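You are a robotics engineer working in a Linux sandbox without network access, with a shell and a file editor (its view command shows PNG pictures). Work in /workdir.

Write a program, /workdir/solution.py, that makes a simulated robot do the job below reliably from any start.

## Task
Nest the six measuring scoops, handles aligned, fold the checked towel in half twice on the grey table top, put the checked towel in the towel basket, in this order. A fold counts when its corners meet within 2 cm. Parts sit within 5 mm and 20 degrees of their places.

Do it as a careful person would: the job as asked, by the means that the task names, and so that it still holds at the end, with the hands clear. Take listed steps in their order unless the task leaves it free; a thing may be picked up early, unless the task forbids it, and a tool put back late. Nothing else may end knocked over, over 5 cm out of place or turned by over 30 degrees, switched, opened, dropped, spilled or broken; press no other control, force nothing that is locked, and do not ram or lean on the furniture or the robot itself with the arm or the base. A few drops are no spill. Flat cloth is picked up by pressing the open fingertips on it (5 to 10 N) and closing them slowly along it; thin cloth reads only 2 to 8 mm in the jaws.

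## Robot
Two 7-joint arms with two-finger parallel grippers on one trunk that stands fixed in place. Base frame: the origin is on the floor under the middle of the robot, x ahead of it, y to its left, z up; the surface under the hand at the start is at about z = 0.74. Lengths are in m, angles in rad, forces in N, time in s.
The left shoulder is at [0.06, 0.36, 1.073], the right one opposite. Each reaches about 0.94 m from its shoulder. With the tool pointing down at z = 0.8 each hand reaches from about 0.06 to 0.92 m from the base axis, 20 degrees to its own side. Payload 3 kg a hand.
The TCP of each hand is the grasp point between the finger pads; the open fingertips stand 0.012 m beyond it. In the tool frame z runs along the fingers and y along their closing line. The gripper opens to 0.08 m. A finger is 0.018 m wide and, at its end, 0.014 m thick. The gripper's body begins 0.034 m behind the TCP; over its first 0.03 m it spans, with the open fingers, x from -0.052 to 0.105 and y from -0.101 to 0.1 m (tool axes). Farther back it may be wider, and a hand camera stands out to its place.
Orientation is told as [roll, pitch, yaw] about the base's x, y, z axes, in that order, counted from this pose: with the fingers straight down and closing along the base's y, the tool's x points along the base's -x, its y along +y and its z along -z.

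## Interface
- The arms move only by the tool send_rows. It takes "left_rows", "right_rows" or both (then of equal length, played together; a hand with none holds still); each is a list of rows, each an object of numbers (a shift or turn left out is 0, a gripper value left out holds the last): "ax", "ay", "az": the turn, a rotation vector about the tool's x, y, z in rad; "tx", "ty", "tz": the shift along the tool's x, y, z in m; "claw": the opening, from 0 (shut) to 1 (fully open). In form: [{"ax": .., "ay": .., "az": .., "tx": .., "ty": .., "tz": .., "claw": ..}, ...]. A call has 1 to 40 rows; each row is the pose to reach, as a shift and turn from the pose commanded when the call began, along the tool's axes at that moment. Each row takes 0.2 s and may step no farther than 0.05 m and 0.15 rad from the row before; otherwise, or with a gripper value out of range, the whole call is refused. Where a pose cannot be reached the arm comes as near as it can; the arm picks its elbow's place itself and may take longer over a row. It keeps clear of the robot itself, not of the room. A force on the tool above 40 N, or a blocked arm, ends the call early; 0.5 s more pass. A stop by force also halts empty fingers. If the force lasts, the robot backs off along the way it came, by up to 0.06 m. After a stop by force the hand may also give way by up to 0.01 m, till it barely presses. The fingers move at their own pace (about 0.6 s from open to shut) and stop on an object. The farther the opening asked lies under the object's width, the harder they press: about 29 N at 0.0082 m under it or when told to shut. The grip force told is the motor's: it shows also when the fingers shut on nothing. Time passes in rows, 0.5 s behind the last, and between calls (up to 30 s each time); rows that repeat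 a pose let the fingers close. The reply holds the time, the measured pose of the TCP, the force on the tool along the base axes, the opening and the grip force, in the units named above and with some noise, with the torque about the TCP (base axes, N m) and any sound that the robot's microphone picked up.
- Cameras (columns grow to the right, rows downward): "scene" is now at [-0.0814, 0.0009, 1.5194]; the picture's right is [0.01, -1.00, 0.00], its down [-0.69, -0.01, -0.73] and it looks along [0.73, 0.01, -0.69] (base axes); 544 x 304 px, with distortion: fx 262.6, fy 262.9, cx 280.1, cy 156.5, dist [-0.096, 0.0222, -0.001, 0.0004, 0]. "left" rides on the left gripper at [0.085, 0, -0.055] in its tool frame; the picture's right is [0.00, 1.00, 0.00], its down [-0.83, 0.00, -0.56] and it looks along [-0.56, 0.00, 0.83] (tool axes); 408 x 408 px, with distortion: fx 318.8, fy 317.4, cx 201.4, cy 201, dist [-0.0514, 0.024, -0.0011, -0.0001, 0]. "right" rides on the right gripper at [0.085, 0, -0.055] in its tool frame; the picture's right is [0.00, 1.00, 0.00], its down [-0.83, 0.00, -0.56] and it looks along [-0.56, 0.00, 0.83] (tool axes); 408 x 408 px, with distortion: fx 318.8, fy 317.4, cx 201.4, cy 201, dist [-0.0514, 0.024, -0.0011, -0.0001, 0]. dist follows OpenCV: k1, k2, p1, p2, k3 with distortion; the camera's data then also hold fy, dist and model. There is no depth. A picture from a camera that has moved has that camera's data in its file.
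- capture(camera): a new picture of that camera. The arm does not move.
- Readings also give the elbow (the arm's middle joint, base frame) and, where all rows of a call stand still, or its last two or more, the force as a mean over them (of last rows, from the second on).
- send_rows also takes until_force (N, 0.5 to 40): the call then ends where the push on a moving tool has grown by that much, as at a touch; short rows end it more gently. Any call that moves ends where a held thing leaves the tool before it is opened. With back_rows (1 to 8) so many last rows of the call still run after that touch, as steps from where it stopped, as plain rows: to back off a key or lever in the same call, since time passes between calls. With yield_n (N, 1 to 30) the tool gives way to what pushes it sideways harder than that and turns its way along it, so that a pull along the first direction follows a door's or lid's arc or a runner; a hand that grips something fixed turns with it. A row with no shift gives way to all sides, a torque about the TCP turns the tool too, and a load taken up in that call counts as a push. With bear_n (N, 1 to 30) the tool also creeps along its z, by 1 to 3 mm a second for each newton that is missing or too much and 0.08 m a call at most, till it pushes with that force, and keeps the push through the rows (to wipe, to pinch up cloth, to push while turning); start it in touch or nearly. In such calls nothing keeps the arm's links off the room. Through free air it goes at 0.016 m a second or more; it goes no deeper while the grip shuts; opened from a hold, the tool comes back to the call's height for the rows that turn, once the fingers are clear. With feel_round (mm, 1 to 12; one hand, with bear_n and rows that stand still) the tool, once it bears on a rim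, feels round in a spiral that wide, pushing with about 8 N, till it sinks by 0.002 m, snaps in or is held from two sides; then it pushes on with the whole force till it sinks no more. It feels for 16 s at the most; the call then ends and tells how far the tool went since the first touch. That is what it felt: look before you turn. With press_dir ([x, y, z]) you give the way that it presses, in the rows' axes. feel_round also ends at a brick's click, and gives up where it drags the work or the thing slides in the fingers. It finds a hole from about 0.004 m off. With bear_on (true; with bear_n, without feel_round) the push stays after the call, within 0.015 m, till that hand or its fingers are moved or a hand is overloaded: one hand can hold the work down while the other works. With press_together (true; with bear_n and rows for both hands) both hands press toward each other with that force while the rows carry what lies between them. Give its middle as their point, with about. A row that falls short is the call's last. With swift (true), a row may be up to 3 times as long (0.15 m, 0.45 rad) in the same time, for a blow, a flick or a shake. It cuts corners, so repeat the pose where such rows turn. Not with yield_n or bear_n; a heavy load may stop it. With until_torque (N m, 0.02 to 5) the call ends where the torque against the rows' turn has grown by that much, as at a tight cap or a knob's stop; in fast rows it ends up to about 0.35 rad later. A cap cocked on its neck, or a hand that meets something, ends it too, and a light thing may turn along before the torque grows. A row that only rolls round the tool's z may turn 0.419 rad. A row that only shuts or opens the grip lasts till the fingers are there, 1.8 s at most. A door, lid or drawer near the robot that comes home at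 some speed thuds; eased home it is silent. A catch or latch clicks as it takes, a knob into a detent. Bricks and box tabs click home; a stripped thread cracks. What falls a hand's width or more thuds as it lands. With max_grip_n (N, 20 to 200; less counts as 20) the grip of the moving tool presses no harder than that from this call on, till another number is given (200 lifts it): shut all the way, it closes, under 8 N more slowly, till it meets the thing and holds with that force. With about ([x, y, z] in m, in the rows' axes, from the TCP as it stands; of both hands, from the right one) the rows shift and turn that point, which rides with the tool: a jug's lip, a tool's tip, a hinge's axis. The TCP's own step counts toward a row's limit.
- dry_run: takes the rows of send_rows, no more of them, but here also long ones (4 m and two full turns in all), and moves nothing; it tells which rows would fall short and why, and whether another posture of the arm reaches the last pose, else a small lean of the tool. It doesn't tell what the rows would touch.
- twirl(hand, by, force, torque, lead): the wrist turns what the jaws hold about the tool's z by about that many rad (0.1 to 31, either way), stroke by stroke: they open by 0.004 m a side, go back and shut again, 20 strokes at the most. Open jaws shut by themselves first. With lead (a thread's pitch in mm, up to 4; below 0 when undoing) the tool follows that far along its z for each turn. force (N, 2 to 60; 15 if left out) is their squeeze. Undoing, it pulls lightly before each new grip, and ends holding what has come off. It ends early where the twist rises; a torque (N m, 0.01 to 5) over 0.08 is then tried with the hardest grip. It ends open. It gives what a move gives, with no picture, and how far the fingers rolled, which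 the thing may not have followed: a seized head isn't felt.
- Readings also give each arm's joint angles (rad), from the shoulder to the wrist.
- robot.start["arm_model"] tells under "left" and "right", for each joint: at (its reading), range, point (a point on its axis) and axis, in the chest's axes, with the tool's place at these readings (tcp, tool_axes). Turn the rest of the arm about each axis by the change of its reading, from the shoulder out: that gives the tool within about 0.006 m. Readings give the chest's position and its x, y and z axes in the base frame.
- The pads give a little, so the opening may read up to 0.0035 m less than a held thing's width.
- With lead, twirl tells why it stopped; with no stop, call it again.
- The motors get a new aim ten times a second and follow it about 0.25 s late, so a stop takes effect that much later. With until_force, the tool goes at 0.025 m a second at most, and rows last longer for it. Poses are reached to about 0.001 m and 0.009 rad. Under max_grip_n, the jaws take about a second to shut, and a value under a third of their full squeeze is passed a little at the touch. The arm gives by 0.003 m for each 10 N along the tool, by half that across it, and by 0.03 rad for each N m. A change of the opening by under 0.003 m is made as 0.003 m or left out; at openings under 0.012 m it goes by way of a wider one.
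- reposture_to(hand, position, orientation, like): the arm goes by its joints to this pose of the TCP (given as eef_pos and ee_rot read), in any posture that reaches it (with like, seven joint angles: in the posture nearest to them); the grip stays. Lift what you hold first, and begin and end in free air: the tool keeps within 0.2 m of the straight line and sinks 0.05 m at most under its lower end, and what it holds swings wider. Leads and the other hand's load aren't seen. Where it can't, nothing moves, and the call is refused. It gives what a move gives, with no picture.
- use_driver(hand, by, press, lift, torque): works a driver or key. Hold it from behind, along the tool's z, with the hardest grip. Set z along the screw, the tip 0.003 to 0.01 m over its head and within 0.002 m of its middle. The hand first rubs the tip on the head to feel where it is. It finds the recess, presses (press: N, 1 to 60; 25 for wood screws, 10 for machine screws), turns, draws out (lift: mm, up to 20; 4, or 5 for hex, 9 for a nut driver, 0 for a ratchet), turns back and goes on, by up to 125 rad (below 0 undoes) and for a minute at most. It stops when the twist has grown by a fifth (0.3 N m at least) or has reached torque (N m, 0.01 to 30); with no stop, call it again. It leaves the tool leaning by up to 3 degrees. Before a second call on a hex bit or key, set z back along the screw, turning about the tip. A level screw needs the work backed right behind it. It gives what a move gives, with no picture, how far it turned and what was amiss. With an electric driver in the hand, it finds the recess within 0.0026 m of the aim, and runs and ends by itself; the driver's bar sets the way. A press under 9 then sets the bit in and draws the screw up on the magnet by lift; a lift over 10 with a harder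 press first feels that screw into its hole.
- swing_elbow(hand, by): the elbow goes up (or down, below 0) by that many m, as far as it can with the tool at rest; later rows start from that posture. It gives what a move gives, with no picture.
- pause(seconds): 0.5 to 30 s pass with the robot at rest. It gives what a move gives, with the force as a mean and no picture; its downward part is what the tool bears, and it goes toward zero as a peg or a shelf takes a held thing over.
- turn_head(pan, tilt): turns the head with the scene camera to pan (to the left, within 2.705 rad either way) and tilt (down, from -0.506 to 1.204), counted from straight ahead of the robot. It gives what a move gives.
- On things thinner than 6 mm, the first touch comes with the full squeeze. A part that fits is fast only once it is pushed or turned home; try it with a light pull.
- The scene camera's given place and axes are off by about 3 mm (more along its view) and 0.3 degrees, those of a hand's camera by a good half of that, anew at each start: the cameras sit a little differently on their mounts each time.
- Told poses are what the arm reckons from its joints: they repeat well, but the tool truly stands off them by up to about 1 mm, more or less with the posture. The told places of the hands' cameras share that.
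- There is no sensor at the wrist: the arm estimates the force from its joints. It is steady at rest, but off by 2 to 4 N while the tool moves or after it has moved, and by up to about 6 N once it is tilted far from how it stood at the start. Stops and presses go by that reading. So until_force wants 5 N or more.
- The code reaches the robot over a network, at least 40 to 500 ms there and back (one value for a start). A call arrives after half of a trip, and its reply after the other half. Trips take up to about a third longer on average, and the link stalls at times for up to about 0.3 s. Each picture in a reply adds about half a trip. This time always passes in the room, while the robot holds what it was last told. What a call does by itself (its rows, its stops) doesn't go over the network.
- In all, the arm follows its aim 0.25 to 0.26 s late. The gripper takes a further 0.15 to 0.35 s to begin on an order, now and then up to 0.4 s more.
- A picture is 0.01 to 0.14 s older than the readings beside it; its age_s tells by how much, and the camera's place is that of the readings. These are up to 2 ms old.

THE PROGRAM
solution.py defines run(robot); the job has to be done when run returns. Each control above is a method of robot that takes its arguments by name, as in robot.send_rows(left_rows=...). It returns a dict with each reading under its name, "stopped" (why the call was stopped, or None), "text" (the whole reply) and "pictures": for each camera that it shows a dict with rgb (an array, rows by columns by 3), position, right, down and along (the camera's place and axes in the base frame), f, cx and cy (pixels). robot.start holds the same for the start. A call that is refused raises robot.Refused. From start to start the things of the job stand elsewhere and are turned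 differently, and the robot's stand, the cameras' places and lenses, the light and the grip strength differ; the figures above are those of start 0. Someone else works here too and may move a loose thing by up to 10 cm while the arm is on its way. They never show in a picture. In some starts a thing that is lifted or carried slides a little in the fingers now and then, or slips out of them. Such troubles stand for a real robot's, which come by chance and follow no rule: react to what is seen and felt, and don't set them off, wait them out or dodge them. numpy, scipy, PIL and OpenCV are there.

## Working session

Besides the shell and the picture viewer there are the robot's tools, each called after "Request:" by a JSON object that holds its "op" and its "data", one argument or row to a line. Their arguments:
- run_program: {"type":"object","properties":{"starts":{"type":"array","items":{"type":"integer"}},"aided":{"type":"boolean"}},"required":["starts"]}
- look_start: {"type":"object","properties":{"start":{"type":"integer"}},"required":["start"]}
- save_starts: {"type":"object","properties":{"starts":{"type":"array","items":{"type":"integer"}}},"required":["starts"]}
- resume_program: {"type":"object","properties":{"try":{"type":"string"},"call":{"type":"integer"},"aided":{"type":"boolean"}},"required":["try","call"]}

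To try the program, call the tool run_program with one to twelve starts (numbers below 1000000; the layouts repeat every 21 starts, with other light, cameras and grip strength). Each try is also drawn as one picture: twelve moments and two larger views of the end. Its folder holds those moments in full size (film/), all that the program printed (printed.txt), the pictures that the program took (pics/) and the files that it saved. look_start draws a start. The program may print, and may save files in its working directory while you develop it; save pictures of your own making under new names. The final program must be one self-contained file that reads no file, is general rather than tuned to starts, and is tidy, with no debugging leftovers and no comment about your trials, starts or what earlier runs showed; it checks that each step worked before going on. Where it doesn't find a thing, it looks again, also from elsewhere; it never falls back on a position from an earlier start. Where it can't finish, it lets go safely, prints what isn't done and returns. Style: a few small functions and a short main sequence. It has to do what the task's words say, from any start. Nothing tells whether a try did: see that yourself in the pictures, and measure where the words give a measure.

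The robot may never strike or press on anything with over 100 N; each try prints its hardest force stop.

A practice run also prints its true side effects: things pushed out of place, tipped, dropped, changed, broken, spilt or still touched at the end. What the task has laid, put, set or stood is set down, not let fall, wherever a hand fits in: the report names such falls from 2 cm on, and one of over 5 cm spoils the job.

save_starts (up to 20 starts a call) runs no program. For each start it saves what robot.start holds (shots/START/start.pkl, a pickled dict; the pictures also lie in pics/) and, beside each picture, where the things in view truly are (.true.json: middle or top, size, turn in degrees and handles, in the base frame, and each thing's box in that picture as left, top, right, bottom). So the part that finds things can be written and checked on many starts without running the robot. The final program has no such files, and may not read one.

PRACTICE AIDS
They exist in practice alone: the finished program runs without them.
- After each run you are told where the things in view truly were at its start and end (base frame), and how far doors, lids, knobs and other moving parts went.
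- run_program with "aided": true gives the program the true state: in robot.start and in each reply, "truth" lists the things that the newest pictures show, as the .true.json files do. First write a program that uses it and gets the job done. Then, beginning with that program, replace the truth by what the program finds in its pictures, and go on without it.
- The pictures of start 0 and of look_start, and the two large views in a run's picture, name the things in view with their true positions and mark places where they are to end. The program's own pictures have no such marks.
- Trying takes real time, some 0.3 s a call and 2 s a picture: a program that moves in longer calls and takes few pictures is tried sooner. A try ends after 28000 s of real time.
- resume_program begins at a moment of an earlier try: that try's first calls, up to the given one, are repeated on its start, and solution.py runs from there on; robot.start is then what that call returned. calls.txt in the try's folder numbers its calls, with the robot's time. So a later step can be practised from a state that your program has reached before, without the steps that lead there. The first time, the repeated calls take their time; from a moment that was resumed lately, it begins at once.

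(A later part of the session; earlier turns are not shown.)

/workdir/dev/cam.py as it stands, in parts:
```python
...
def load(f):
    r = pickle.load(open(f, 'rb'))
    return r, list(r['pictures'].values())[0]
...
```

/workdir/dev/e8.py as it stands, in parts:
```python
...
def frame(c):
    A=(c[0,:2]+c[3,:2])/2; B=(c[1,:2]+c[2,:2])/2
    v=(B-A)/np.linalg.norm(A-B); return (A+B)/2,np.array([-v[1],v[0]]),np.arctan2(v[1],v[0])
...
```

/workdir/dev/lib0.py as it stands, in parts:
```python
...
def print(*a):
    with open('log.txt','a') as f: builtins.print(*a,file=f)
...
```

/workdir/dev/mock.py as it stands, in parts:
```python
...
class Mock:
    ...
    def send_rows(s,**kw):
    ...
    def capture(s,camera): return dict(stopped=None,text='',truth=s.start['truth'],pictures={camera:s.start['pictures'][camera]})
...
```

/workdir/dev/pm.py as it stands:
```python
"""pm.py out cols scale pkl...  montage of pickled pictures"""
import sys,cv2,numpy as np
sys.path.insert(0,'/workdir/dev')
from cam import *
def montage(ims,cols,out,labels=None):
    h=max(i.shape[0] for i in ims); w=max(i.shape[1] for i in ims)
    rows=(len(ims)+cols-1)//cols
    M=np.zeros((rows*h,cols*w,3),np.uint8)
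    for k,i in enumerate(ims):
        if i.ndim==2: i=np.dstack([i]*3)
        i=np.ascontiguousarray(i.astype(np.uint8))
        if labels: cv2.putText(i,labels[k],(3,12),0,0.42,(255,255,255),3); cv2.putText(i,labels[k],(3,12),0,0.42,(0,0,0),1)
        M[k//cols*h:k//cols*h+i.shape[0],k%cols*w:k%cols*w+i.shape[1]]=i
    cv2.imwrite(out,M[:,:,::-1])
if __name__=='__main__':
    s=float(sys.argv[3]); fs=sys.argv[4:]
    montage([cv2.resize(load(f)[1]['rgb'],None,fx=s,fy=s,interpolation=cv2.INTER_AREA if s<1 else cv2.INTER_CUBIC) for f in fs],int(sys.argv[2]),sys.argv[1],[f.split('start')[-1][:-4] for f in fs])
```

View /workdir/dev/m.png

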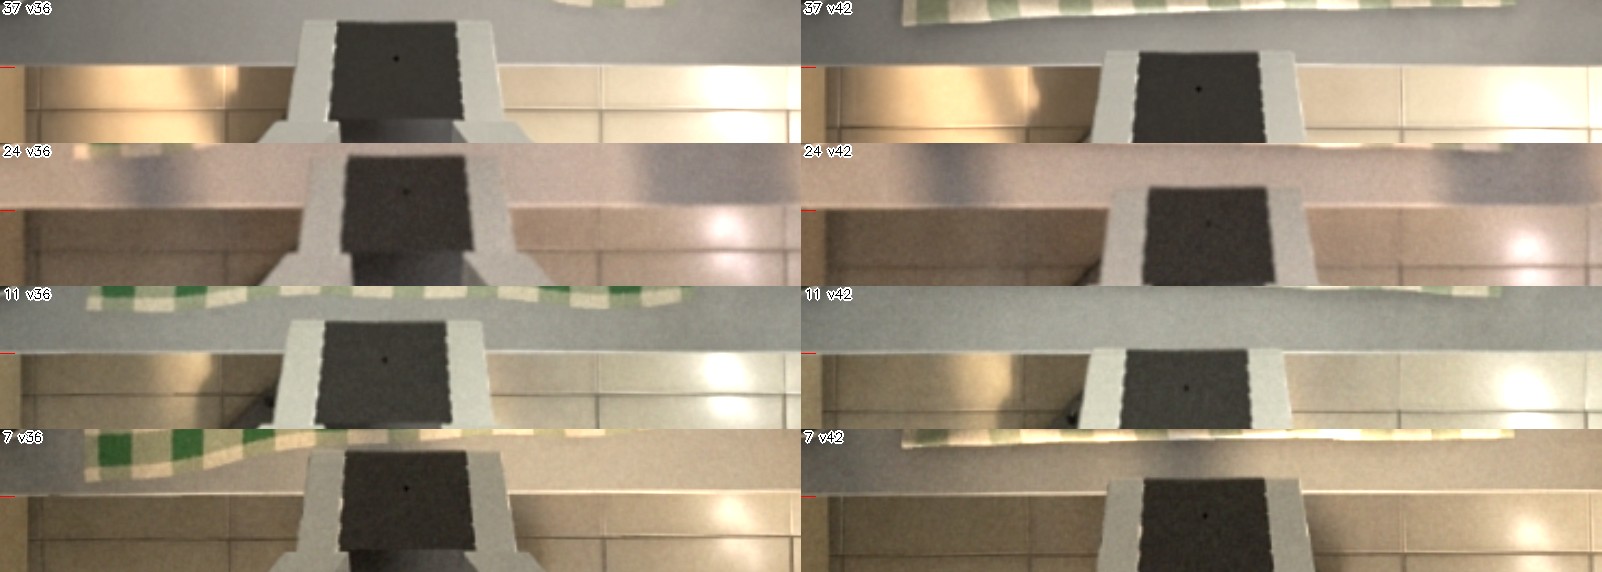

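```bash
cd /workdir && mkdir -p src && cat > src/a_rig.py <<'E'
"""Nest the six measuring scoops, fold the checked towel twice and lay it in its basket.

Places are told in the table's frame: the origin lies on the top's front edge, x runs into the
table, y to the left and z up. A pose is [x, y, z, yaw, ahead, left]: the TCP, its turn about the
upright, and how far the fingers lean toward +x and +y. The four corners of a rectangle are listed
near left, near right, far right, far left.
"""
from collections import namedtuple

import cv2
import numpy as np
from scipy import ndimage, optimize
from scipy.spatial.transform import Rotation

HANDS = ("left", "right")
SIDE = {"left": 1, "right": -1}
TABLE_Z = 0.74
FULL_OPENING = 0.08
FINGERTIP = 0.012
CAMERA = np.array([0.085, 0.0, -0.055])
FINGERS_DOWN = np.diag([-1.0, 1.0, -1.0])
PIXEL = 0.001

Scoop = namedtuple("Scoop", "name hues radius handle_end")
SCOOPS = [
    Scoop("teal", (150, 195), 0.044, 0.089),
    Scoop("orange", (9, 33), 0.039, 0.087),
    Scoop("yellow", (36, 65), 0.0335, 0.0845),
    Scoop("purple", (250, 310), 0.0285, 0.0825),
    Scoop("red", (-20, 9), 0.023, 0.080),
    Scoop("blue", (200, 240), 0.018, 0.078),
]
HANDLE_WIDTH = 0.0175
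RIM_Z = 0.0535
NEST_STEP = 0.0037
BASKET_RIM_Z = 0.04


class Trouble(Exception):
    """A step did not go as planned."""


def expect(condition, otherwise):
    if not condition:
        raise Trouble(otherwise)


# ---------------------------------------------------------------- geometry

def heading(angle):
    return np.array([np.cos(angle), np.sin(angle)])


def azimuth(vector):
    return np.arctan2(vector[1], vector[0])


def wrapped(angle, middle=0.0):
    return (angle - middle + np.pi) % (2 * np.pi) + middle - np.pi


def turned(points, angle):
    return np.asarray(points) @ np.array([heading(angle), heading(angle + np.pi / 2)])


def distance(a, b):
    return np.linalg.norm(np.subtract(a, b), axis=-1)


def pose(xy, z, yaw, ahead=0.0, left=0.0):
    return np.array([*xy, z, yaw, ahead, left])


def shifted(tool, x=0.0, y=0.0, z=0.0):
    return tool + [x, y, z, 0, 0, 0]


def tool_axes(tool):
    rotation = Rotation.from_rotvec([tool[5], -tool[4], 0]) * Rotation.from_euler("z", tool[3])
    return rotation.as_matrix() @ FINGERS_DOWN


def placing(point, tool):
    """The pose that brings this point of the tool, instead of the TCP, to the given place."""
    return shifted(tool, *(-tool_axes(tool) @ point))


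# ---------------------------------------------------------------- the robot

class Rig:
    """The robot, moved and read in the table's frame."""

    def __init__(self, robot):
        self.robot, self.state = robot, robot.start
        self.origin, self.axes = np.array([0.0, 0.0, TABLE_Z]), np.eye(3)
        self.grey = {}

    def pose(self, hand):
        place = (self.state[hand + "_eef_pos"] - self.origin) @ self.axes
        turn = self.axes.T @ Rotation.from_euler("xyz", self.state[hand + "_ee_rot"]).as_matrix()
        ahead, left = -turn[:2, 2] / np.sinc(np.arccos(min(turn[2, 2], 1.0)) / np.pi)
        yaw = azimuth(Rotation.from_rotvec([-left, ahead, 0]).apply(turn[:, 0]))
        return np.array([*place, wrapped(yaw, -SIDE[hand]), ahead, left])

    def width(self, hand):
        return self.state[hand + "_grip_width"]

    def row(self, hand, tool, opening):
        now = self.pose(hand)
        back = tool_axes(now).T
        turn = Rotation.from_matrix(back @ tool_axes(tool)).as_rotvec()
        row = dict(zip(("tx", "ty", "tz", "ax", "ay", "az"), [*back @ (tool - now)[:3], *turn]))
        if opening is not None:
            row["claw"] = opening / FULL_OPENING
        return {key: float(value) for key, value in row.items()}

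    def play(self, paths, openings, **options):
        """Play poses row by row. Tells whether an until_force call ended at a touch."""
        for first in range(0, len(openings), 40):
            part = slice(first, first + 40)
            rows = {hand + "_rows": [self.row(hand, *row) for row in zip(path[part], openings[part])]
                    for hand, path in paths.items()}
            self.state = self.robot.send_rows(**rows, **options)
            if self.state["stopped"]:
                expect("until_force" in options, self.state["stopped"])
                return True
            free = slice(2 if "bear_n" in options else 3)
            for hand, path in paths.items():
                expect(distance(self.pose(hand)[free], path[part][-1][free]) < 0.01,
                       f"the {hand} hand cannot reach its place")
        return False

    def move(self, goals, step=0.04, opening=None, **options):
        """Move the hands together, in straight lines through their lists of poses."""
        stops = np.array([[self.pose(hand), *poses] for hand, poses in goals.items()])
        legs = []
        for start, end in zip(stops.swapaxes(0, 1), stops.swapaxes(0, 1)[1:]):
            rows = max(distance(start[:, :3], end[:, :3]).max() / step,
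                       distance(start[:, 3:], end[:, 3:]).max() / 0.13)
            legs.extend(np.linspace(start, end, int(rows) + 2)[1:])
        paths = dict(zip(goals, np.swapaxes(legs, 0, 1)))
        return self.play(paths, [opening] * len(legs), **options)

    def stay(self, hands, openings, **options):
        self.play({hand: [self.pose(hand)] * len(openings) for hand in hands}, openings, **options)

    def rise(self, hands, by, **options):
        self.move({hand: [shifted(self.pose(hand), z=by)] for hand in hands}, 0.02, **options)

    def look(self, hand):
        view = View(self.robot.capture(camera=hand)["pictures"][hand], self.origin, self.axes)
        if hand not in self.grey:
            self.grey[hand] = view.table_grey()
        view.rgb /= self.grey[hand]
        return view


E
cat > src/b_see.py <<'E'
# ---------------------------------------------------------------- seeing

def greenness(rgb):
    return np.log(rgb) @ np.float32([-0.5, 1, -0.5])


def warmth(rgb):
    return np.log(rgb) @ np.float32([1, 0, -1])


def likeness(rgb, hues):
    """From 0 to 1: how strongly each pixel shows a hue of this range (in degrees)."""
    chroma = rgb @ np.exp(2j * np.pi / 3 * np.arange(3)) / rgb.sum(axis=-1)
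    low, high = np.radians(hues)
    inside = np.abs(wrapped(np.angle(chroma) - (low + high) / 2)) < (high - low) / 2
    return inside * np.clip(np.abs(chroma) / 0.08 - 0.5, 0, 1)


def morph(mask, operation, size):
    kernel = cv2.getStructuringElement(cv2.MORPH_ELLIPSE, (int(size / PIXEL) | 1,) * 2)
    return cv2.morphologyEx(mask.astype(np.uint8), operation, kernel) > 0


def largest(mask):
    labels, count = ndimage.label(mask)
    return labels == np.bincount(labels[mask], minlength=2)[1:].argmax() + 1 if count else mask


def grid(middle, reach, z):
    """The points of a level patch, PIXEL apart."""
    axes = [np.arange(m - r, m + r, PIXEL) for m, r in zip(middle, np.broadcast_to(reach, 2))]
    return np.stack(np.broadcast_arrays(axes[0][:, None], axes[1], z), axis=-1)


class View:
    """A picture with its camera's place in the table's frame."""

    def __init__(self, picture, origin, axes):
        self.picture = picture
        self.place = (picture["position"] - origin) @ axes
        self.axes = np.array([picture[key] for key in ("right", "down", "along")]) @ axes
        self.rgb = cv2.GaussianBlur(np.float32(picture["rgb"]), (0, 0), 0.8) + 4

    def sample(self, image, points, outside=0.0):
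        """The values of an image of this camera where it shows these points."""
        picture = self.picture
        x, y, z = np.moveaxis((points - self.place) @ self.axes.T, -1, 0)
        x, y = (np.clip(v / np.maximum(z, 1e-3), -1, 1) for v in (x, y))
        k1, k2, p1, p2, k3 = picture["dist"]
        r2 = x * x + y * y
        scale = 1 + r2 * (k1 + r2 * (k2 + r2 * k3))
        u = picture["cx"] + picture["f"] * (x * scale + 2 * p1 * x * y + p2 * (r2 + 2 * x * x))
        v = picture["cy"] + picture["fy"] * (y * scale + p1 * (r2 + 2 * y * y) + 2 * p2 * x * y)
        return ndimage.map_coordinates(image, [v, u], order=1, cval=outside)

    def table_grey(self):
        """The colour of the grey top, which is the commonest colour in the upper picture."""
        rgb = cv2.blur(self.rgb, (5, 5))[:len(self.rgb) * 2 // 3].reshape(-1, 3)
        green = greenness(rgb)
        counts, bounds = np.histogram(green, np.arange(-0.3, 0.3, 0.003))
        commonest = bounds[ndimage.gaussian_filter1d(counts, 1.5).argmax()] + 0.0015
        rgb = rgb[np.abs(green - commonest) < 0.008]
        return np.median(rgb / rgb[:, 1:2], axis=0)


def front_edge(view):
    """The point of the table's front edge at y = 0, and the direction into the table."""
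    points = grid(view.place[:2] - [0.1, 0], (0.12, 0.3), 0.0)[:, ::3]
    steps = 0
    for image in (np.log(view.rgb[..., 1]), 2 * warmth(view.rgb)):
        image = ndimage.median_filter(view.sample(image, points), (13, 3))
        steps = steps + ndimage.gaussian_filter(image, (2, 1), order=(1, 0)) ** 2
    steps = np.minimum(np.sqrt(steps), 0.06)
    rows, columns = np.indices(steps.shape)
    slopes = np.arange(-0.1, 0.1, 0.002)
    scores = np.array([np.median(ndimage.map_coordinates(
        steps, [rows + slope * points[..., 1] / PIXEL, columns], order=1), axis=1) for slope in slopes])
    slope, row = np.unravel_index(scores.argmax(), scores.shape)
    expect(scores.max() > 0.012, "the table's edge is not in sight")
    return points[row, 0, 0], -np.arctan(slopes[slope])


def cloth_points(view, points):
    """Those of the points that the towel covers: its green stripes with the gaps filled."""
    green, warm = (view.sample(colour(view.rgb), points) for colour in (greenness, warmth))
    green = np.where((warm > -0.35) & (warm < 0.42), green, 0)
    checks = morph(green > 0.2, cv2.MORPH_OPEN, 0.005)
    stripes = morph(ndimage.uniform_filter(green, 3) > 0.058, cv2.MORPH_OPEN, 0.005)
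    stripes &= morph(checks, cv2.MORPH_DILATE, 0.062)
    return points[largest(morph(stripes, cv2.MORPH_CLOSE, 0.045))][:, :2]


def corner(cloth, outward):
    """The cloth's corner that lies outermost along both of the two outward axes."""
    spread = cloth @ np.transpose(outward)
    tip = np.median(spread[np.argsort(spread.sum(axis=1))[-60:]], axis=0)
    close = spread[distance(spread, tip) < 0.025]
    return np.percentile(close, 99, axis=0) @ np.asarray(outward)


def corners_of(cloth, ahead):
    """The cloth's four corners, as seen along that one of its axes which is nearest to ahead."""
    angle = np.radians(cv2.minAreaRect(np.float32(cloth))[2])
    angle += np.round((ahead - angle) / (np.pi / 2)) * np.pi / 2
    return np.array([corner(cloth, turned(np.diag(signs), angle))
                     for signs in ((-1, 1), (-1, -1), (1, -1), (1, 1))])


def scoop_guess(view, scoop):
    """A scoop's rough [x, y, z, heading of the handle], or None."""
    points = grid((0.26, view.place[1]), (0.28, 0.35), RIM_Z)
    colour = likeness(view.rgb, scoop.hues)
    depth = ndimage.distance_transform_edt(morph(view.sample(colour, points) > 0.5, cv2.MORPH_CLOSE, 0.007))
    if not 0.6 < depth.max() * PIXEL / scoop.radius < 1.5:
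        return None
    cup = points[depth >= depth.max() - 1].mean(axis=0)
    guesses = [np.array([*cup, angle]) for angle in np.arange(-np.pi, np.pi, 0.05)]
    along = np.linspace(scoop.radius + 0.012, scoop.handle_end - 0.006, 12)
    rays = np.stack(np.broadcast_arrays(along[:, None], [-0.017, -0.005, 0.005, 0.017]), axis=-1)
    return max(guesses, key=lambda at: (view.sample(colour, on_scoop(rays, at)) @ [-1, 2, 2, -1]).sum())


def on_scoop(points, at):
    flat = turned(points, at[3]) + at[:2]
    return np.concatenate([flat, np.full_like(flat[..., :1], at[2])], axis=-1)


def scoop_fit(view, scoop, guess):
    """Fit the outline of rim and handle. Gives [x, y, z, heading] and the share of it that is seen."""
    radial = heading(np.linspace(0.6, 2 * np.pi - 0.6, 90)).T
    along = np.linspace(scoop.radius + 0.004, scoop.handle_end - 0.002, 20)
    outline = np.vstack([scoop.radius * radial,
                         *([(x, side * HANDLE_WIDTH / 2) for x in along] for side in (1, -1)),
                         [(scoop.handle_end, y) for y in np.linspace(-0.006, 0.006, 8)]])
    outward = np.vstack([radial, [(0, 1)] * 20, [(0, -1)] * 20, [(1, 0)] * 8])
    colour = likeness(view.rgb, scoop.hues)

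    def misfit(at, band):
        offsets = np.multiply.outer(np.linspace(-band, band, 8), outward)
        profile = view.sample(colour, on_scoop(outline + offsets, at), np.nan)
        return -np.nansum(profile[:4].mean(axis=0) - profile[4:].mean(axis=0)) / len(outline)

    at = guess
    for band in (0.008, 0.003, 0.0012):
        simplex = at + np.vstack([np.zeros(4), np.diag([1, 1, 2, 15]) * band / 2])
        best = optimize.minimize(misfit, at, (band,), "Nelder-Mead",
                                 options={"initial_simplex": simplex, "xatol": 1e-4, "fatol": 1e-3})
        at = best.x
    return at, -best.fun


def basket_in(view):
    """The basket's middle, heading and size, or None."""
    points = grid((0.26, view.place[1]), (0.25, 0.35), BASKET_RIM_Z)
    mask = largest(morph(view.sample(warmth(view.rgb), points) > 0.45, cv2.MORPH_OPEN, 0.005))
    if mask.sum() * PIXEL ** 2 < 0.015:
        return None
    return corners_of(points[mask][:, :2], 0.0)


E
cat > dev/ev.py <<'E'
import sys,glob,time
sys.path.insert(0,'/workdir/dev')
from pm import montage
import pickle
exec(open('/workdir/src/a_rig.py').read()+open('/workdir/src/b_see.py').read())
np.set_printoptions(precision=4,suppress=True,linewidth=170)
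O=np.array([0.5125,0,0.74])
def mm(c): return np.round(np.array(c)*1000).astype(int).tolist()
def ld(f,grey=None,O=O):
    r=pickle.load(open(glob.glob(f)[0],'rb')); p=list(r['pictures'].values())[0]
    v=View(p,O,np.eye(3)); v.g=v.table_grey() if grey is None else grey; v.rgb/=v.g
    return v,{t['name'].split()[0]:t for t in r.get('truth',[])}
def strue(T,s):
    t=T.get(s.name)
    if t is None: return None
    a=np.radians(t['yaw']); return np.r_[t['centre'][:2]-O[:2]-(s.handle_end-s.radius)/2*heading(a),t['foot_top_z'][1]-0.74,a]
def serr(at,tr): return '(%.1f %.1f %.1f %.1f)'%(*(1000*(at-tr)[:3]),np.degrees(wrapped(at[3]-tr[3])))
E
cat > dev/t1.py <<'E'
exec(open('/workdir/dev/ev.py').read())
for s in (37,24,11,7):
    d=f'runs/025_start{s}/'
    v,T=ld(d+'v04*'); g=v.g
    t0=time.time()
    print(s,g,*[serr(scoop_guess(v,sc),strue(T,sc)) for sc in SCOOPS],'%.1fs'%(time.time()-t0))
    for tag in ('src','nest','hand','nest2'):
        out=[]
        for i in range(1,6):
            v,T=ld(d+'*_%s%d.pkl'%(tag.rstrip('2'),i+(tag=='nest2')),g); sc=SCOOPS[0 if tag=='nest' else i]
            tr=strue(T,sc)
            if tr is None: out.append('-'); continue
            gs=scoop_guess(v,sc) if tag=='src' else tr+[0.002,-0.002,0.002,0.05]
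            at,q=scoop_fit(v,sc,gs); out.append(serr(at,tr)+'%.2f'%q)
        print('  %5s'%tag,*out)
E
time python3 dev/t1.py
```

```text
37 [0.8233 1.     1.0534] (-2.4 -0.5 -0.5 -0.7) (-2.8 -0.2 -0.5 -0.7) (-4.0 0.6 -0.5 -3.6) (-6.9 -3.3 0.5 4.5) (-8.0 -5.1 0.5 7.4) (-7.3 -7.8 0.5 7.4) 0.4s
    src (0.5 -1.8 4.3 0.4)0.68 (0.2 -1.5 5.7 0.6)0.69 (-0.4 1.0 1.0 0.1)0.71 (-0.6 1.5 6.5 -0.0)0.76 (-0.7 1.0 3.9 0.3)0.80
   nest (0.2 -1.6 2.3 0.1)0.78 (-0.4 -1.3 2.0 7.8)0.51 (-0.2 -2.1 2.2 2.7)0.43 (-0.3 -2.4 2.3 2.6)0.43 (-0.3 -1.0 2.4 6.6)0.42
   hand (0.4 -2.2 1.2 0.5)0.38 (-0.1 -2.1 1.9 -0.1)0.57 (-0.3 -2.2 0.4 -0.0)0.73 (0.4 -2.3 1.9 0.3)0.71 (0.6 -2.6 1.6 0.4)0.64
  nest2 (-1.1 -2.5 4.1 -0.2)0.72 (1.2 -2.0 4.5 1.0)0.83 (0.8 -2.2 1.0 0.6)0.77 (0.9 -0.8 7.7 0.8)0.76 (0.3 -2.2 3.3 0.5)0.78
24 [1.0275 1.     0.962 ] (-1.4 -1.4 -0.5 -0.7) (-5.6 -2.1 -0.5 -3.6) (-4.5 -0.9 -0.5 -3.6) (-7.1 -5.1 0.5 4.5) (-6.1 -5.3 0.5 7.4) (-7.0 -9.5 0.5 7.4) 0.3s
    src (0.5 -2.4 7.2 -1.0)0.51 (0.2 -1.9 8.4 0.8)0.67 (-0.2 -0.1 2.5 -0.5)0.65 (-0.1 0.4 7.3 -0.7)0.77 (-0.3 -0.1 4.6 -0.6)0.77
   nest (-0.0 -2.0 3.1 -0.2)0.72 (-0.1 -2.8 3.4 -0.1)0.71 (-0.0 -2.7 3.8 3.5)0.47 (-3.0 0.2 15.7 2.7)0.21 (-0.2 -2.8 3.6 9.9)0.46
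   hand (1.7 0.1 -2.4 0.1)0.06 (0.4 -3.2 3.3 -1.2)0.53 (-0.3 -4.4 -3.4 0.2)0.64 (-0.4 -4.0 2.4 -0.4)0.72 (-0.0 -4.6 1.0 -0.3)0.60
  nest2 (0.5 1.0 -3.8 -0.8)0.13 (1.1 -3.3 13.6 0.6)0.64 (-0.4 -3.1 2.5 -0.4)0.78 (-0.0 -2.5 9.8 0.6)0.81 (-0.0 -3.2 5.8 -0.3)0.76
11 [1.1042 1.     0.8705] (-3.7 2.6 -0.5 -0.7) (-6.2 3.5 -0.5 -3.6) (-8.4 4.3 -0.5 -3.6) (-9.4 -0.7 0.5 4.5) (-9.2 -2.6 0.5 7.4) (-9.9 -7.9 0.5 7.4) 0.3s
    src (-2.0 0.1 4.3 0.8)0.63 (-1.8 0.4 5.5 1.1)0.63 (-0.7 1.4 -0.4 0.0)0.69 (-0.9 2.1 4.5 0.3)0.75 (-0.7 1.5 3.0 0.3)0.80
   nest (-2.1 0.2 1.4 0.1)0.78 (-1.5 -0.6 1.2 0.6)0.55 (-2.0 -0.2 1.2 9.2)0.52 (-1.7 -0.4 1.1 5.5)0.51 (-1.7 -0.3 1.1 3.5)0.51
   hand (-1.8 -0.1 -0.4 1.6)0.34 (-2.2 -0.9 1.6 0.0)0.58 (-1.7 -0.4 0.4 -0.1)0.73 (-1.8 -0.9 1.4 0.3)0.70 (-1.2 -0.1 0.5 0.7)0.66
  nest2 (-2.8 0.2 3.2 -0.4)0.72 (-2.4 0.6 3.0 -0.2)0.79 (-2.4 -0.4 1.0 -0.2)0.82 (-1.5 0.5 8.3 -0.3)0.82 (-1.6 -0.4 4.6 0.2)0.82
7 [0.9841 1.     0.9097] (-3.7 -0.0 -0.5 -0.7) (2.9 8.7 -0.5 5.0) (-7.6 2.5 -0.5 -0.7) (-9.6 -2.2 0.5 4.5) (-8.5 -3.7 0.5 4.5) (-7.8 -6.9 0.5 7.4) 0.3s
    src (-0.6 -1.2 3.2 0.9)0.61 (-0.4 -1.9 4.8 0.8)0.64 (-0.6 0.4 -1.0 0.0)0.72 (-0.9 1.0 4.9 0.0)0.74 (-0.8 0.6 2.1 0.4)0.80
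   nest (-0.9 -1.9 0.9 0.1)0.78 (-0.8 -1.3 0.7 8.4)0.44 (-0.8 -1.5 0.4 5.3)0.44 (-1.0 -1.8 0.3 6.6)0.43 (-0.9 -1.6 0.2 6.0)0.45
   hand (-0.2 -0.3 -1.8 0.1)0.24 (-0.1 -1.9 0.7 0.4)0.58 (-0.7 -1.4 -1.3 -0.1)0.71 (0.1 -2.4 0.6 0.8)0.70 (-0.5 -1.5 0.3 0.7)0.62
  nest2 (-0.8 -2.9 3.3 -0.2)0.69 (-0.8 -1.1 2.0 0.3)0.75 (-0.2 -2.1 -0.8 0.7)0.81 (0.3 -1.0 7.8 1.7)0.77 (-0.2 -2.3 1.9 0.2)0.78
real	0m7.644s
user	0m7.101s
sys	0m0.572s
```

```bash
cd /workdir && cat > dev/t2.py <<'E'
exec(open('/workdir/dev/ev.py').read())
ims=[];L=[]
for s in (37,24,11,7):
    d=f'runs/025_start{s}/'
    v,T=ld(d+'*T0*'); g=v.g
    vl,_=ld(d+'v04*'); gl=vl.g
    t0=time.time(); e=front_edge(v); print(s,g,'edge',e,'%.1fs'%(time.time()-t0),front_edge(ld(d+'*T1*',g)[0]))
    for tag in ('T0','T1','T2','T3','T4','T5','T6','B1'):
        v,T=ld(d+'*_%s*'%tag,g); t0=time.time()
        P=grid((0.23,v.place[1]),(0.28,0.33),0.002); cl=cloth_points(v,P); c=corners_of(cl,0)
        tc=np.array(T['checked']['own_corners'])[:,:2]-O[:2]
        print('  ',tag,'%.1fs'%(time.time()-t0),[mm(c[distance(c,t).argmin()]-t) for t in tc],mm(distance(c,np.roll(c,1,0))))
        if s in (24,7):
            im=np.dstack([v.sample(v.rgb[...,k]*v.g[k],P) for k in range(3)]); ij=((cl-P[0,0,:2])/PIXEL).round().astype(int)
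            m=np.zeros(P.shape[:2],np.uint8); m[ij[:,0],ij[:,1]]=1
            im=np.ascontiguousarray(im.clip(0,255).astype(np.uint8)); cv2.drawContours(im,cv2.findContours(m,0,1)[0],-1,(255,0,255),1)
            for p in c: cv2.circle(im,tuple(((p-P[0,0,:2])/PIXEL).round().astype(int)[::-1].tolist()),3,(255,0,0),-1)
            ims.append(cv2.resize(im[::-1,::-1],None,fx=0.62,fy=0.62,interpolation=cv2.INTER_AREA)); L.append(f'{s} {tag}')
    v,T=ld(d+'*B0*',g); b=basket_in(v); print('   basket',mm(b.mean(0)+O[:2]),mm(distance(b,np.roll(b,1,0))))
montage(ims,4,'dev/m.png',L)
E
time python3 dev/t2.py
```

```text
37 [1.0291 1.     0.943 ] edge (np.float64(0.0011000000000000731), np.float64(0.007999829339886558)) 0.2s (np.float64(0.0009000000000000952), np.float64(0.005999928001555082))
   T0 0.1s [[1, -2], [2, 1], [0, 1], [2, -2]] [318, 420, 314, 420]
   T1 0.1s [[0, 0], [-2, -15], [2, 1], [1, 9]] [155, 417, 154, 430]
   T2 0.1s [[-2, 2], [-16, 4], [0, 0], [8, 1]] [379, 159, 428, 154]
   T3 0.1s [[-2, 3], [-15, 4], [0, 0], [8, 1]] [382, 158, 424, 154]
   T4 0.1s [[1, 2], [9, 1], [2, -2], [13, 2]] [192, 167, 217, 157]
   T5 0.1s [[1, 2], [-6, -4], [-3, 3], [-9, -5]] [217, 156, 208, 167]
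   T6 0.1s [[6, 7], [-1, 2], [3, 8], [-4, 1]] [208, 159, 208, 166]
   B1 0.1s [[3, 6], [-7, 4], [-3, 6], [-17, 12]] [220, 152, 208, 165]
   basket [723, -438] [275, 246, 275, 246]
24 [1.1312 1.     0.9153] edge (np.float64(0.0009000000000000952), np.float64(0.009999666686665163)) 0.2s (np.float64(0.001700000000000118), np.float64(0.007999829339886558))
   T0 0.1s [[3, 4], [6, 1], [2, 2], [6, -2]] [319, 426, 313, 419]
   T1 0.1s [[-1, 1], [0, -6], [3, 1], [12, 4]] [157, 416, 154, 425]
   T2 0.1s [[1, 4], [8, 5], [15, 2], [5, -9]] [376, 154, 408, 157]
   T3 0.1s [[1, 5], [25, 1], [33, -2], [4, -8]] [381, 159, 388, 157]
   T4 0.1s [[1, 5], [5, -1], [5, -2], [6, -10]] [220, 169, 215, 160]
   T5 0.1s [[5, -1], [-1, 2], [-2, 2], [-8, 8]] [214, 161, 216, 168]
   T6 0.1s [[10, 4], [4, 7], [3, 8], [-3, 14]] [206, 162, 217, 168]
   B1 0.1s [[4, 3], [-2, 8], [-3, 7], [-5, 22]] [218, 160, 216, 167]
   basket [725, -439] [277, 245, 275, 246]
11 [1.006  1.     0.9246] edge (np.float64(0.0012000000000000621), np.float64(0.0019999973333396518)) 0.2s (np.float64(0.00010000000000007225), np.float64(0.005999928001555082))
   T0 0.1s [[0, 2], [4, 4], [1, 4], [5, 2]] [321, 422, 314, 421]
   T1 0.1s [[-2, 4], [-3, -3], [1, 4], [14, 6]] [158, 418, 152, 425]
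   T2 0.1s [[-1, 5], [-8, 5], [-1, 3], [2, -11]] [385, 159, 422, 159]
   T3 0.1s [[0, 7], [-8, 6], [-1, 3], [1, -9]] [388, 159, 420, 158]
   T4 0.1s [[2, 10], [3, 2], [3, 1], [5, -6]] [198, 167, 214, 161]
   T5 0.1s [[4, -1], [-2, 5], [-3, 5], [-9, 11]] [214, 160, 216, 169]
   T6 0.1s [[5, -1], [0, 5], [-1, 5], [-7, 10]] [212, 159, 216, 168]
   B1 0.1s [[3, 4], [0, 11], [-2, 10], [-4, 25]] [217, 156, 214, 167]
   basket [724, -486] [277, 246, 276, 248]
7 [1.1094 1.     0.8457] edge (np.float64(0.001700000000000118), np.float64(-8.326672684688674e-17)) 0.2s (np.float64(0.0009000000000000952), np.float64(0.009999666686665163))
   T0 0.1s [[2, -4], [4, -2], [4, 0], [5, -2]] [319, 421, 316, 421]
   T1 0.1s [[-2, -1], [3, -11], [4, -2], [2, 6]] [155, 415, 153, 429]
   T2 0.1s [[0, 1], [8, 2], [17, 1], [8, -2]] [380, 154, 410, 155]
   T3 0.1s [[0, 2], [-9, -2], [0, -4], [8, -2]] [374, 160, 429, 155]
   T4 0.1s [[10, 2], [9, 0], [4, -2], [19, -1]] [205, 167, 220, 158]
   T5 0.1s [[-4, -6], [-4, -5], [-2, 0], [-13, -9]] [218, 157, 205, 165]
   T6 0.1s [[4, -1], [4, 0], [6, 5], [-5, -3]] [208, 158, 207, 165]
   B1 0.1s [[-2, 1], [-4, 1], [0, 3], [-14, 9]] [216, 157, 216, 166]
   basket [725, -340] [278, 246, 277, 246]
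real	0m6.659s
user	0m6.497s
sys	0m0.493s
```

View /workdir/dev/m.png

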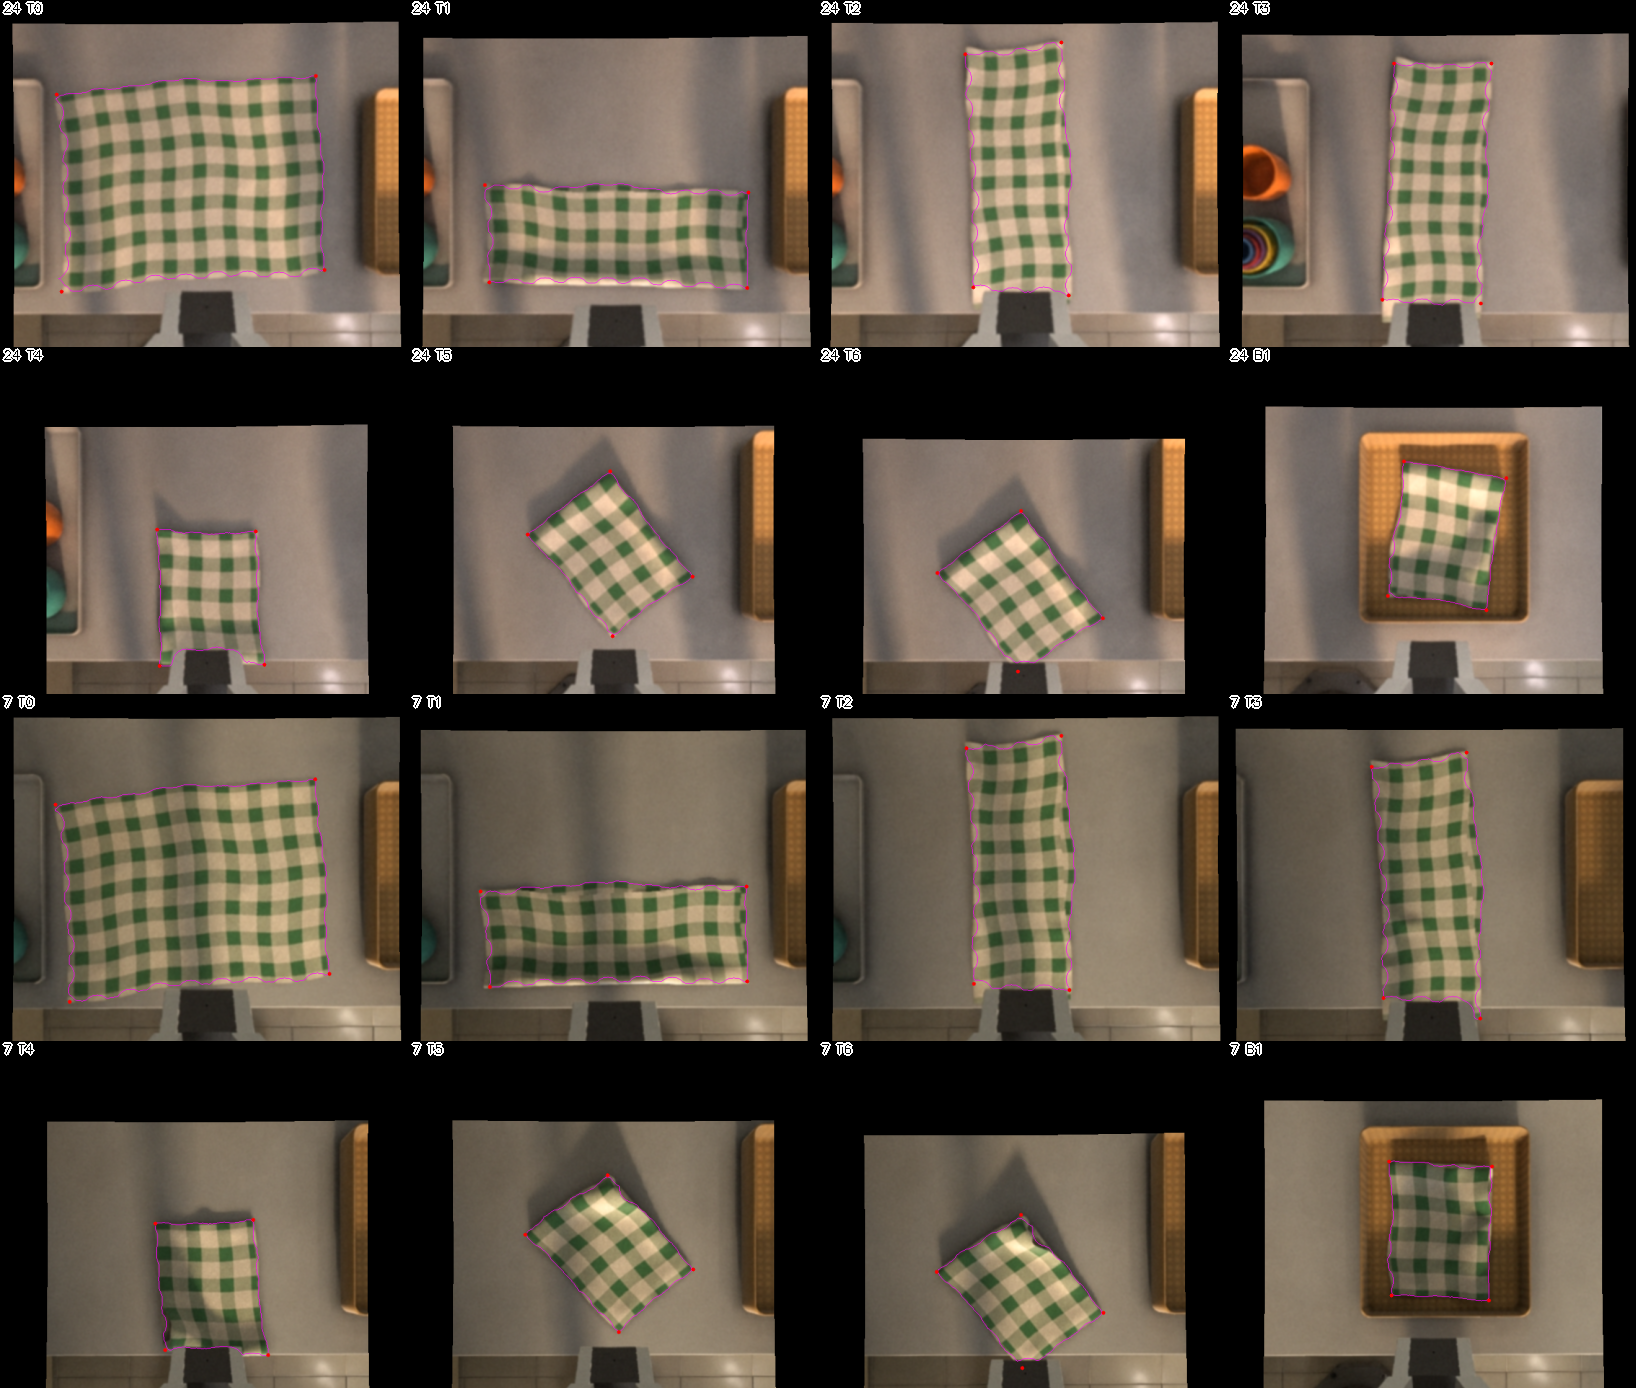

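```bash
cd /workdir && python3 - <<'E'
s=open('src/b_see.py').read()
s=s.replace("""    steps = np.minimum(np.sqrt(steps), 0.06)
""","""    steps = np.sqrt(steps) / (np.sqrt(steps) + 0.03)
""").replace("""    scores = np.array([np.median(ndimage.map_coordinates(
        steps, [rows + slope * points[..., 1] / PIXEL, columns], order=1), axis=1) for slope in slopes])
""","""    scores = np.array([ndimage.map_coordinates(steps, [rows + slope * points[..., 1] / PIXEL, columns], order=1)
                       for slope in slopes]).mean(axis=2)
""").replace("expect(scores.max() > 0.012,","print(scores.max(),np.sort(np.where(abs(np.arange(scores.shape[1])-row)>12,scores,0).ravel())[-1]);expect(scores.max() > 0.3,")
open('src/b_see.py','w').write(s)
E
cat > dev/t3.py <<'E'
exec(open('/workdir/dev/ev.py').read())
ims=[];L=[]
for s in (37,24,11,7):
    d=f'runs/025_start{s}/'
    v,T=ld(d+'*T0*'); G={'right':v.g,'left':ld(d+'v04*')[0].g}
    print(s,'edge',np.array([front_edge(v),front_edge(ld(d+'*T1*',v.g)[0]),front_edge(ld(d+'*T2*',v.g)[0])]).ravel())
    out=[]
    for h,tag,ks,sg in (('left','pre1',[0],(-1,1)),('right','pre1',[1],(-1,-1)),('left','f1near',[3],(1,1)),('right','f1near',[2],(1,-1)),('left','pre2',[1,2],(-1,-1)),('right','pre2',[1,2],(-1,-1)),('left','f2near',[0,3],(1,-1)),('right','f2near',[0,3],(1,-1))):
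        v,T=ld(d+'*%s_%s*'%(h,tag),G[h])
        tc=np.array(T['checked']['own_corners'])[ks,:2]-O[:2]; t=(tc*sg).max(0)*sg
        P=grid(t-np.array(sg)*0.01,0.06,0.002)
        if 'near' in tag: P=P[P[:,0,0]>v.place[0]+0.012]
        cl=cloth_points(v,P); c=corner(cl,np.diag(sg)) if len(cl) else t+0.099
        out.append('%s%s %s'%(h[0],tag,mm(c-t)))
        P=grid(t,0.08,0.002)
        im=np.dstack([v.sample(v.rgb[...,k]*v.g[k],P) for k in range(3)]); ij=((cl-P[0,0,:2])/PIXEL).round().astype(int)
        m=np.zeros(P.shape[:2],np.uint8); m[ij[:,0],ij[:,1]]=1
        im=np.ascontiguousarray(im.clip(0,255).astype(np.uint8)); cv2.drawContours(im,cv2.findContours(m,0,1)[0],-1,(255,0,255),1)
        for p,col in [(c,(255,0,0))]+[(q,(0,0,255)) for q in tc]: cv2.circle(im,tuple(((p-P[0,0,:2])/PIXEL).round().astype(int)[::-1].tolist()),1,col,-1)
        ims.append(cv2.resize(im[::-1,::-1],None,fx=1.2,fy=1.2)); L.append(f'{s} {h} {tag}')
    print(*out)
montage(ims,8,'dev/m.png',L)
E
time python3 dev/t3.py
```

```text
0.56607306 0.39439982
0.57528555 0.46199325
0.56412226 0.27799556
37 edge [ 0.0021 -0.      0.0019 -0.      0.0017 -0.    ]
lpre1 [0, -4] rpre1 [1, 1] lf1near [4, -3] rf1near [-1, 1] lpre2 [-1, 2] rpre2 [0, 1] lf2near [-3, 3] rf2near [-1, -1]
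0.5114717 0.43182427
0.5178575 0.48117095
0.51531446 0.25923592
24 edge [0.0019 0.004  0.0017 0.004  0.0022 0.006 ]
lpre1 [-3, -4] rpre1 [2, 3] lf1near [4, -4] rf1near [-1, 4] lpre2 [-3, 1] rpre2 [-9, -1] lf2near [-2, 5] rf2near [-2, 0]
0.52908593 0.38811332
0.64174914 0.4780941
0.52887636 0.31398767
11 edge [0.0002 0.004  0.0001 0.006  0.     0.006 ]
lpre1 [-3, -1] rpre1 [0, -1] lf1near [1, -1] rf1near [-1, -1] lpre2 [0, 4] rpre2 [1, 2] lf2near [-6, 28] rf2near [3, 3]
0.47540608 0.40387902
0.48563087 0.4835234
0.4749163 0.29326063
7 edge [0.0017 0.008  0.0019 0.006  0.0023 0.01  ]
lpre1 [-2, -5] rpre1 [2, 2] lf1near [3, -3] rf1near [1, 2] lpre2 [-1, 4] rpre2 [-3, -3] lf2near [-9, 5] rf2near [-3, 1]
real	0m2.938s
user	0m2.998s
sys	0m0.119s
```

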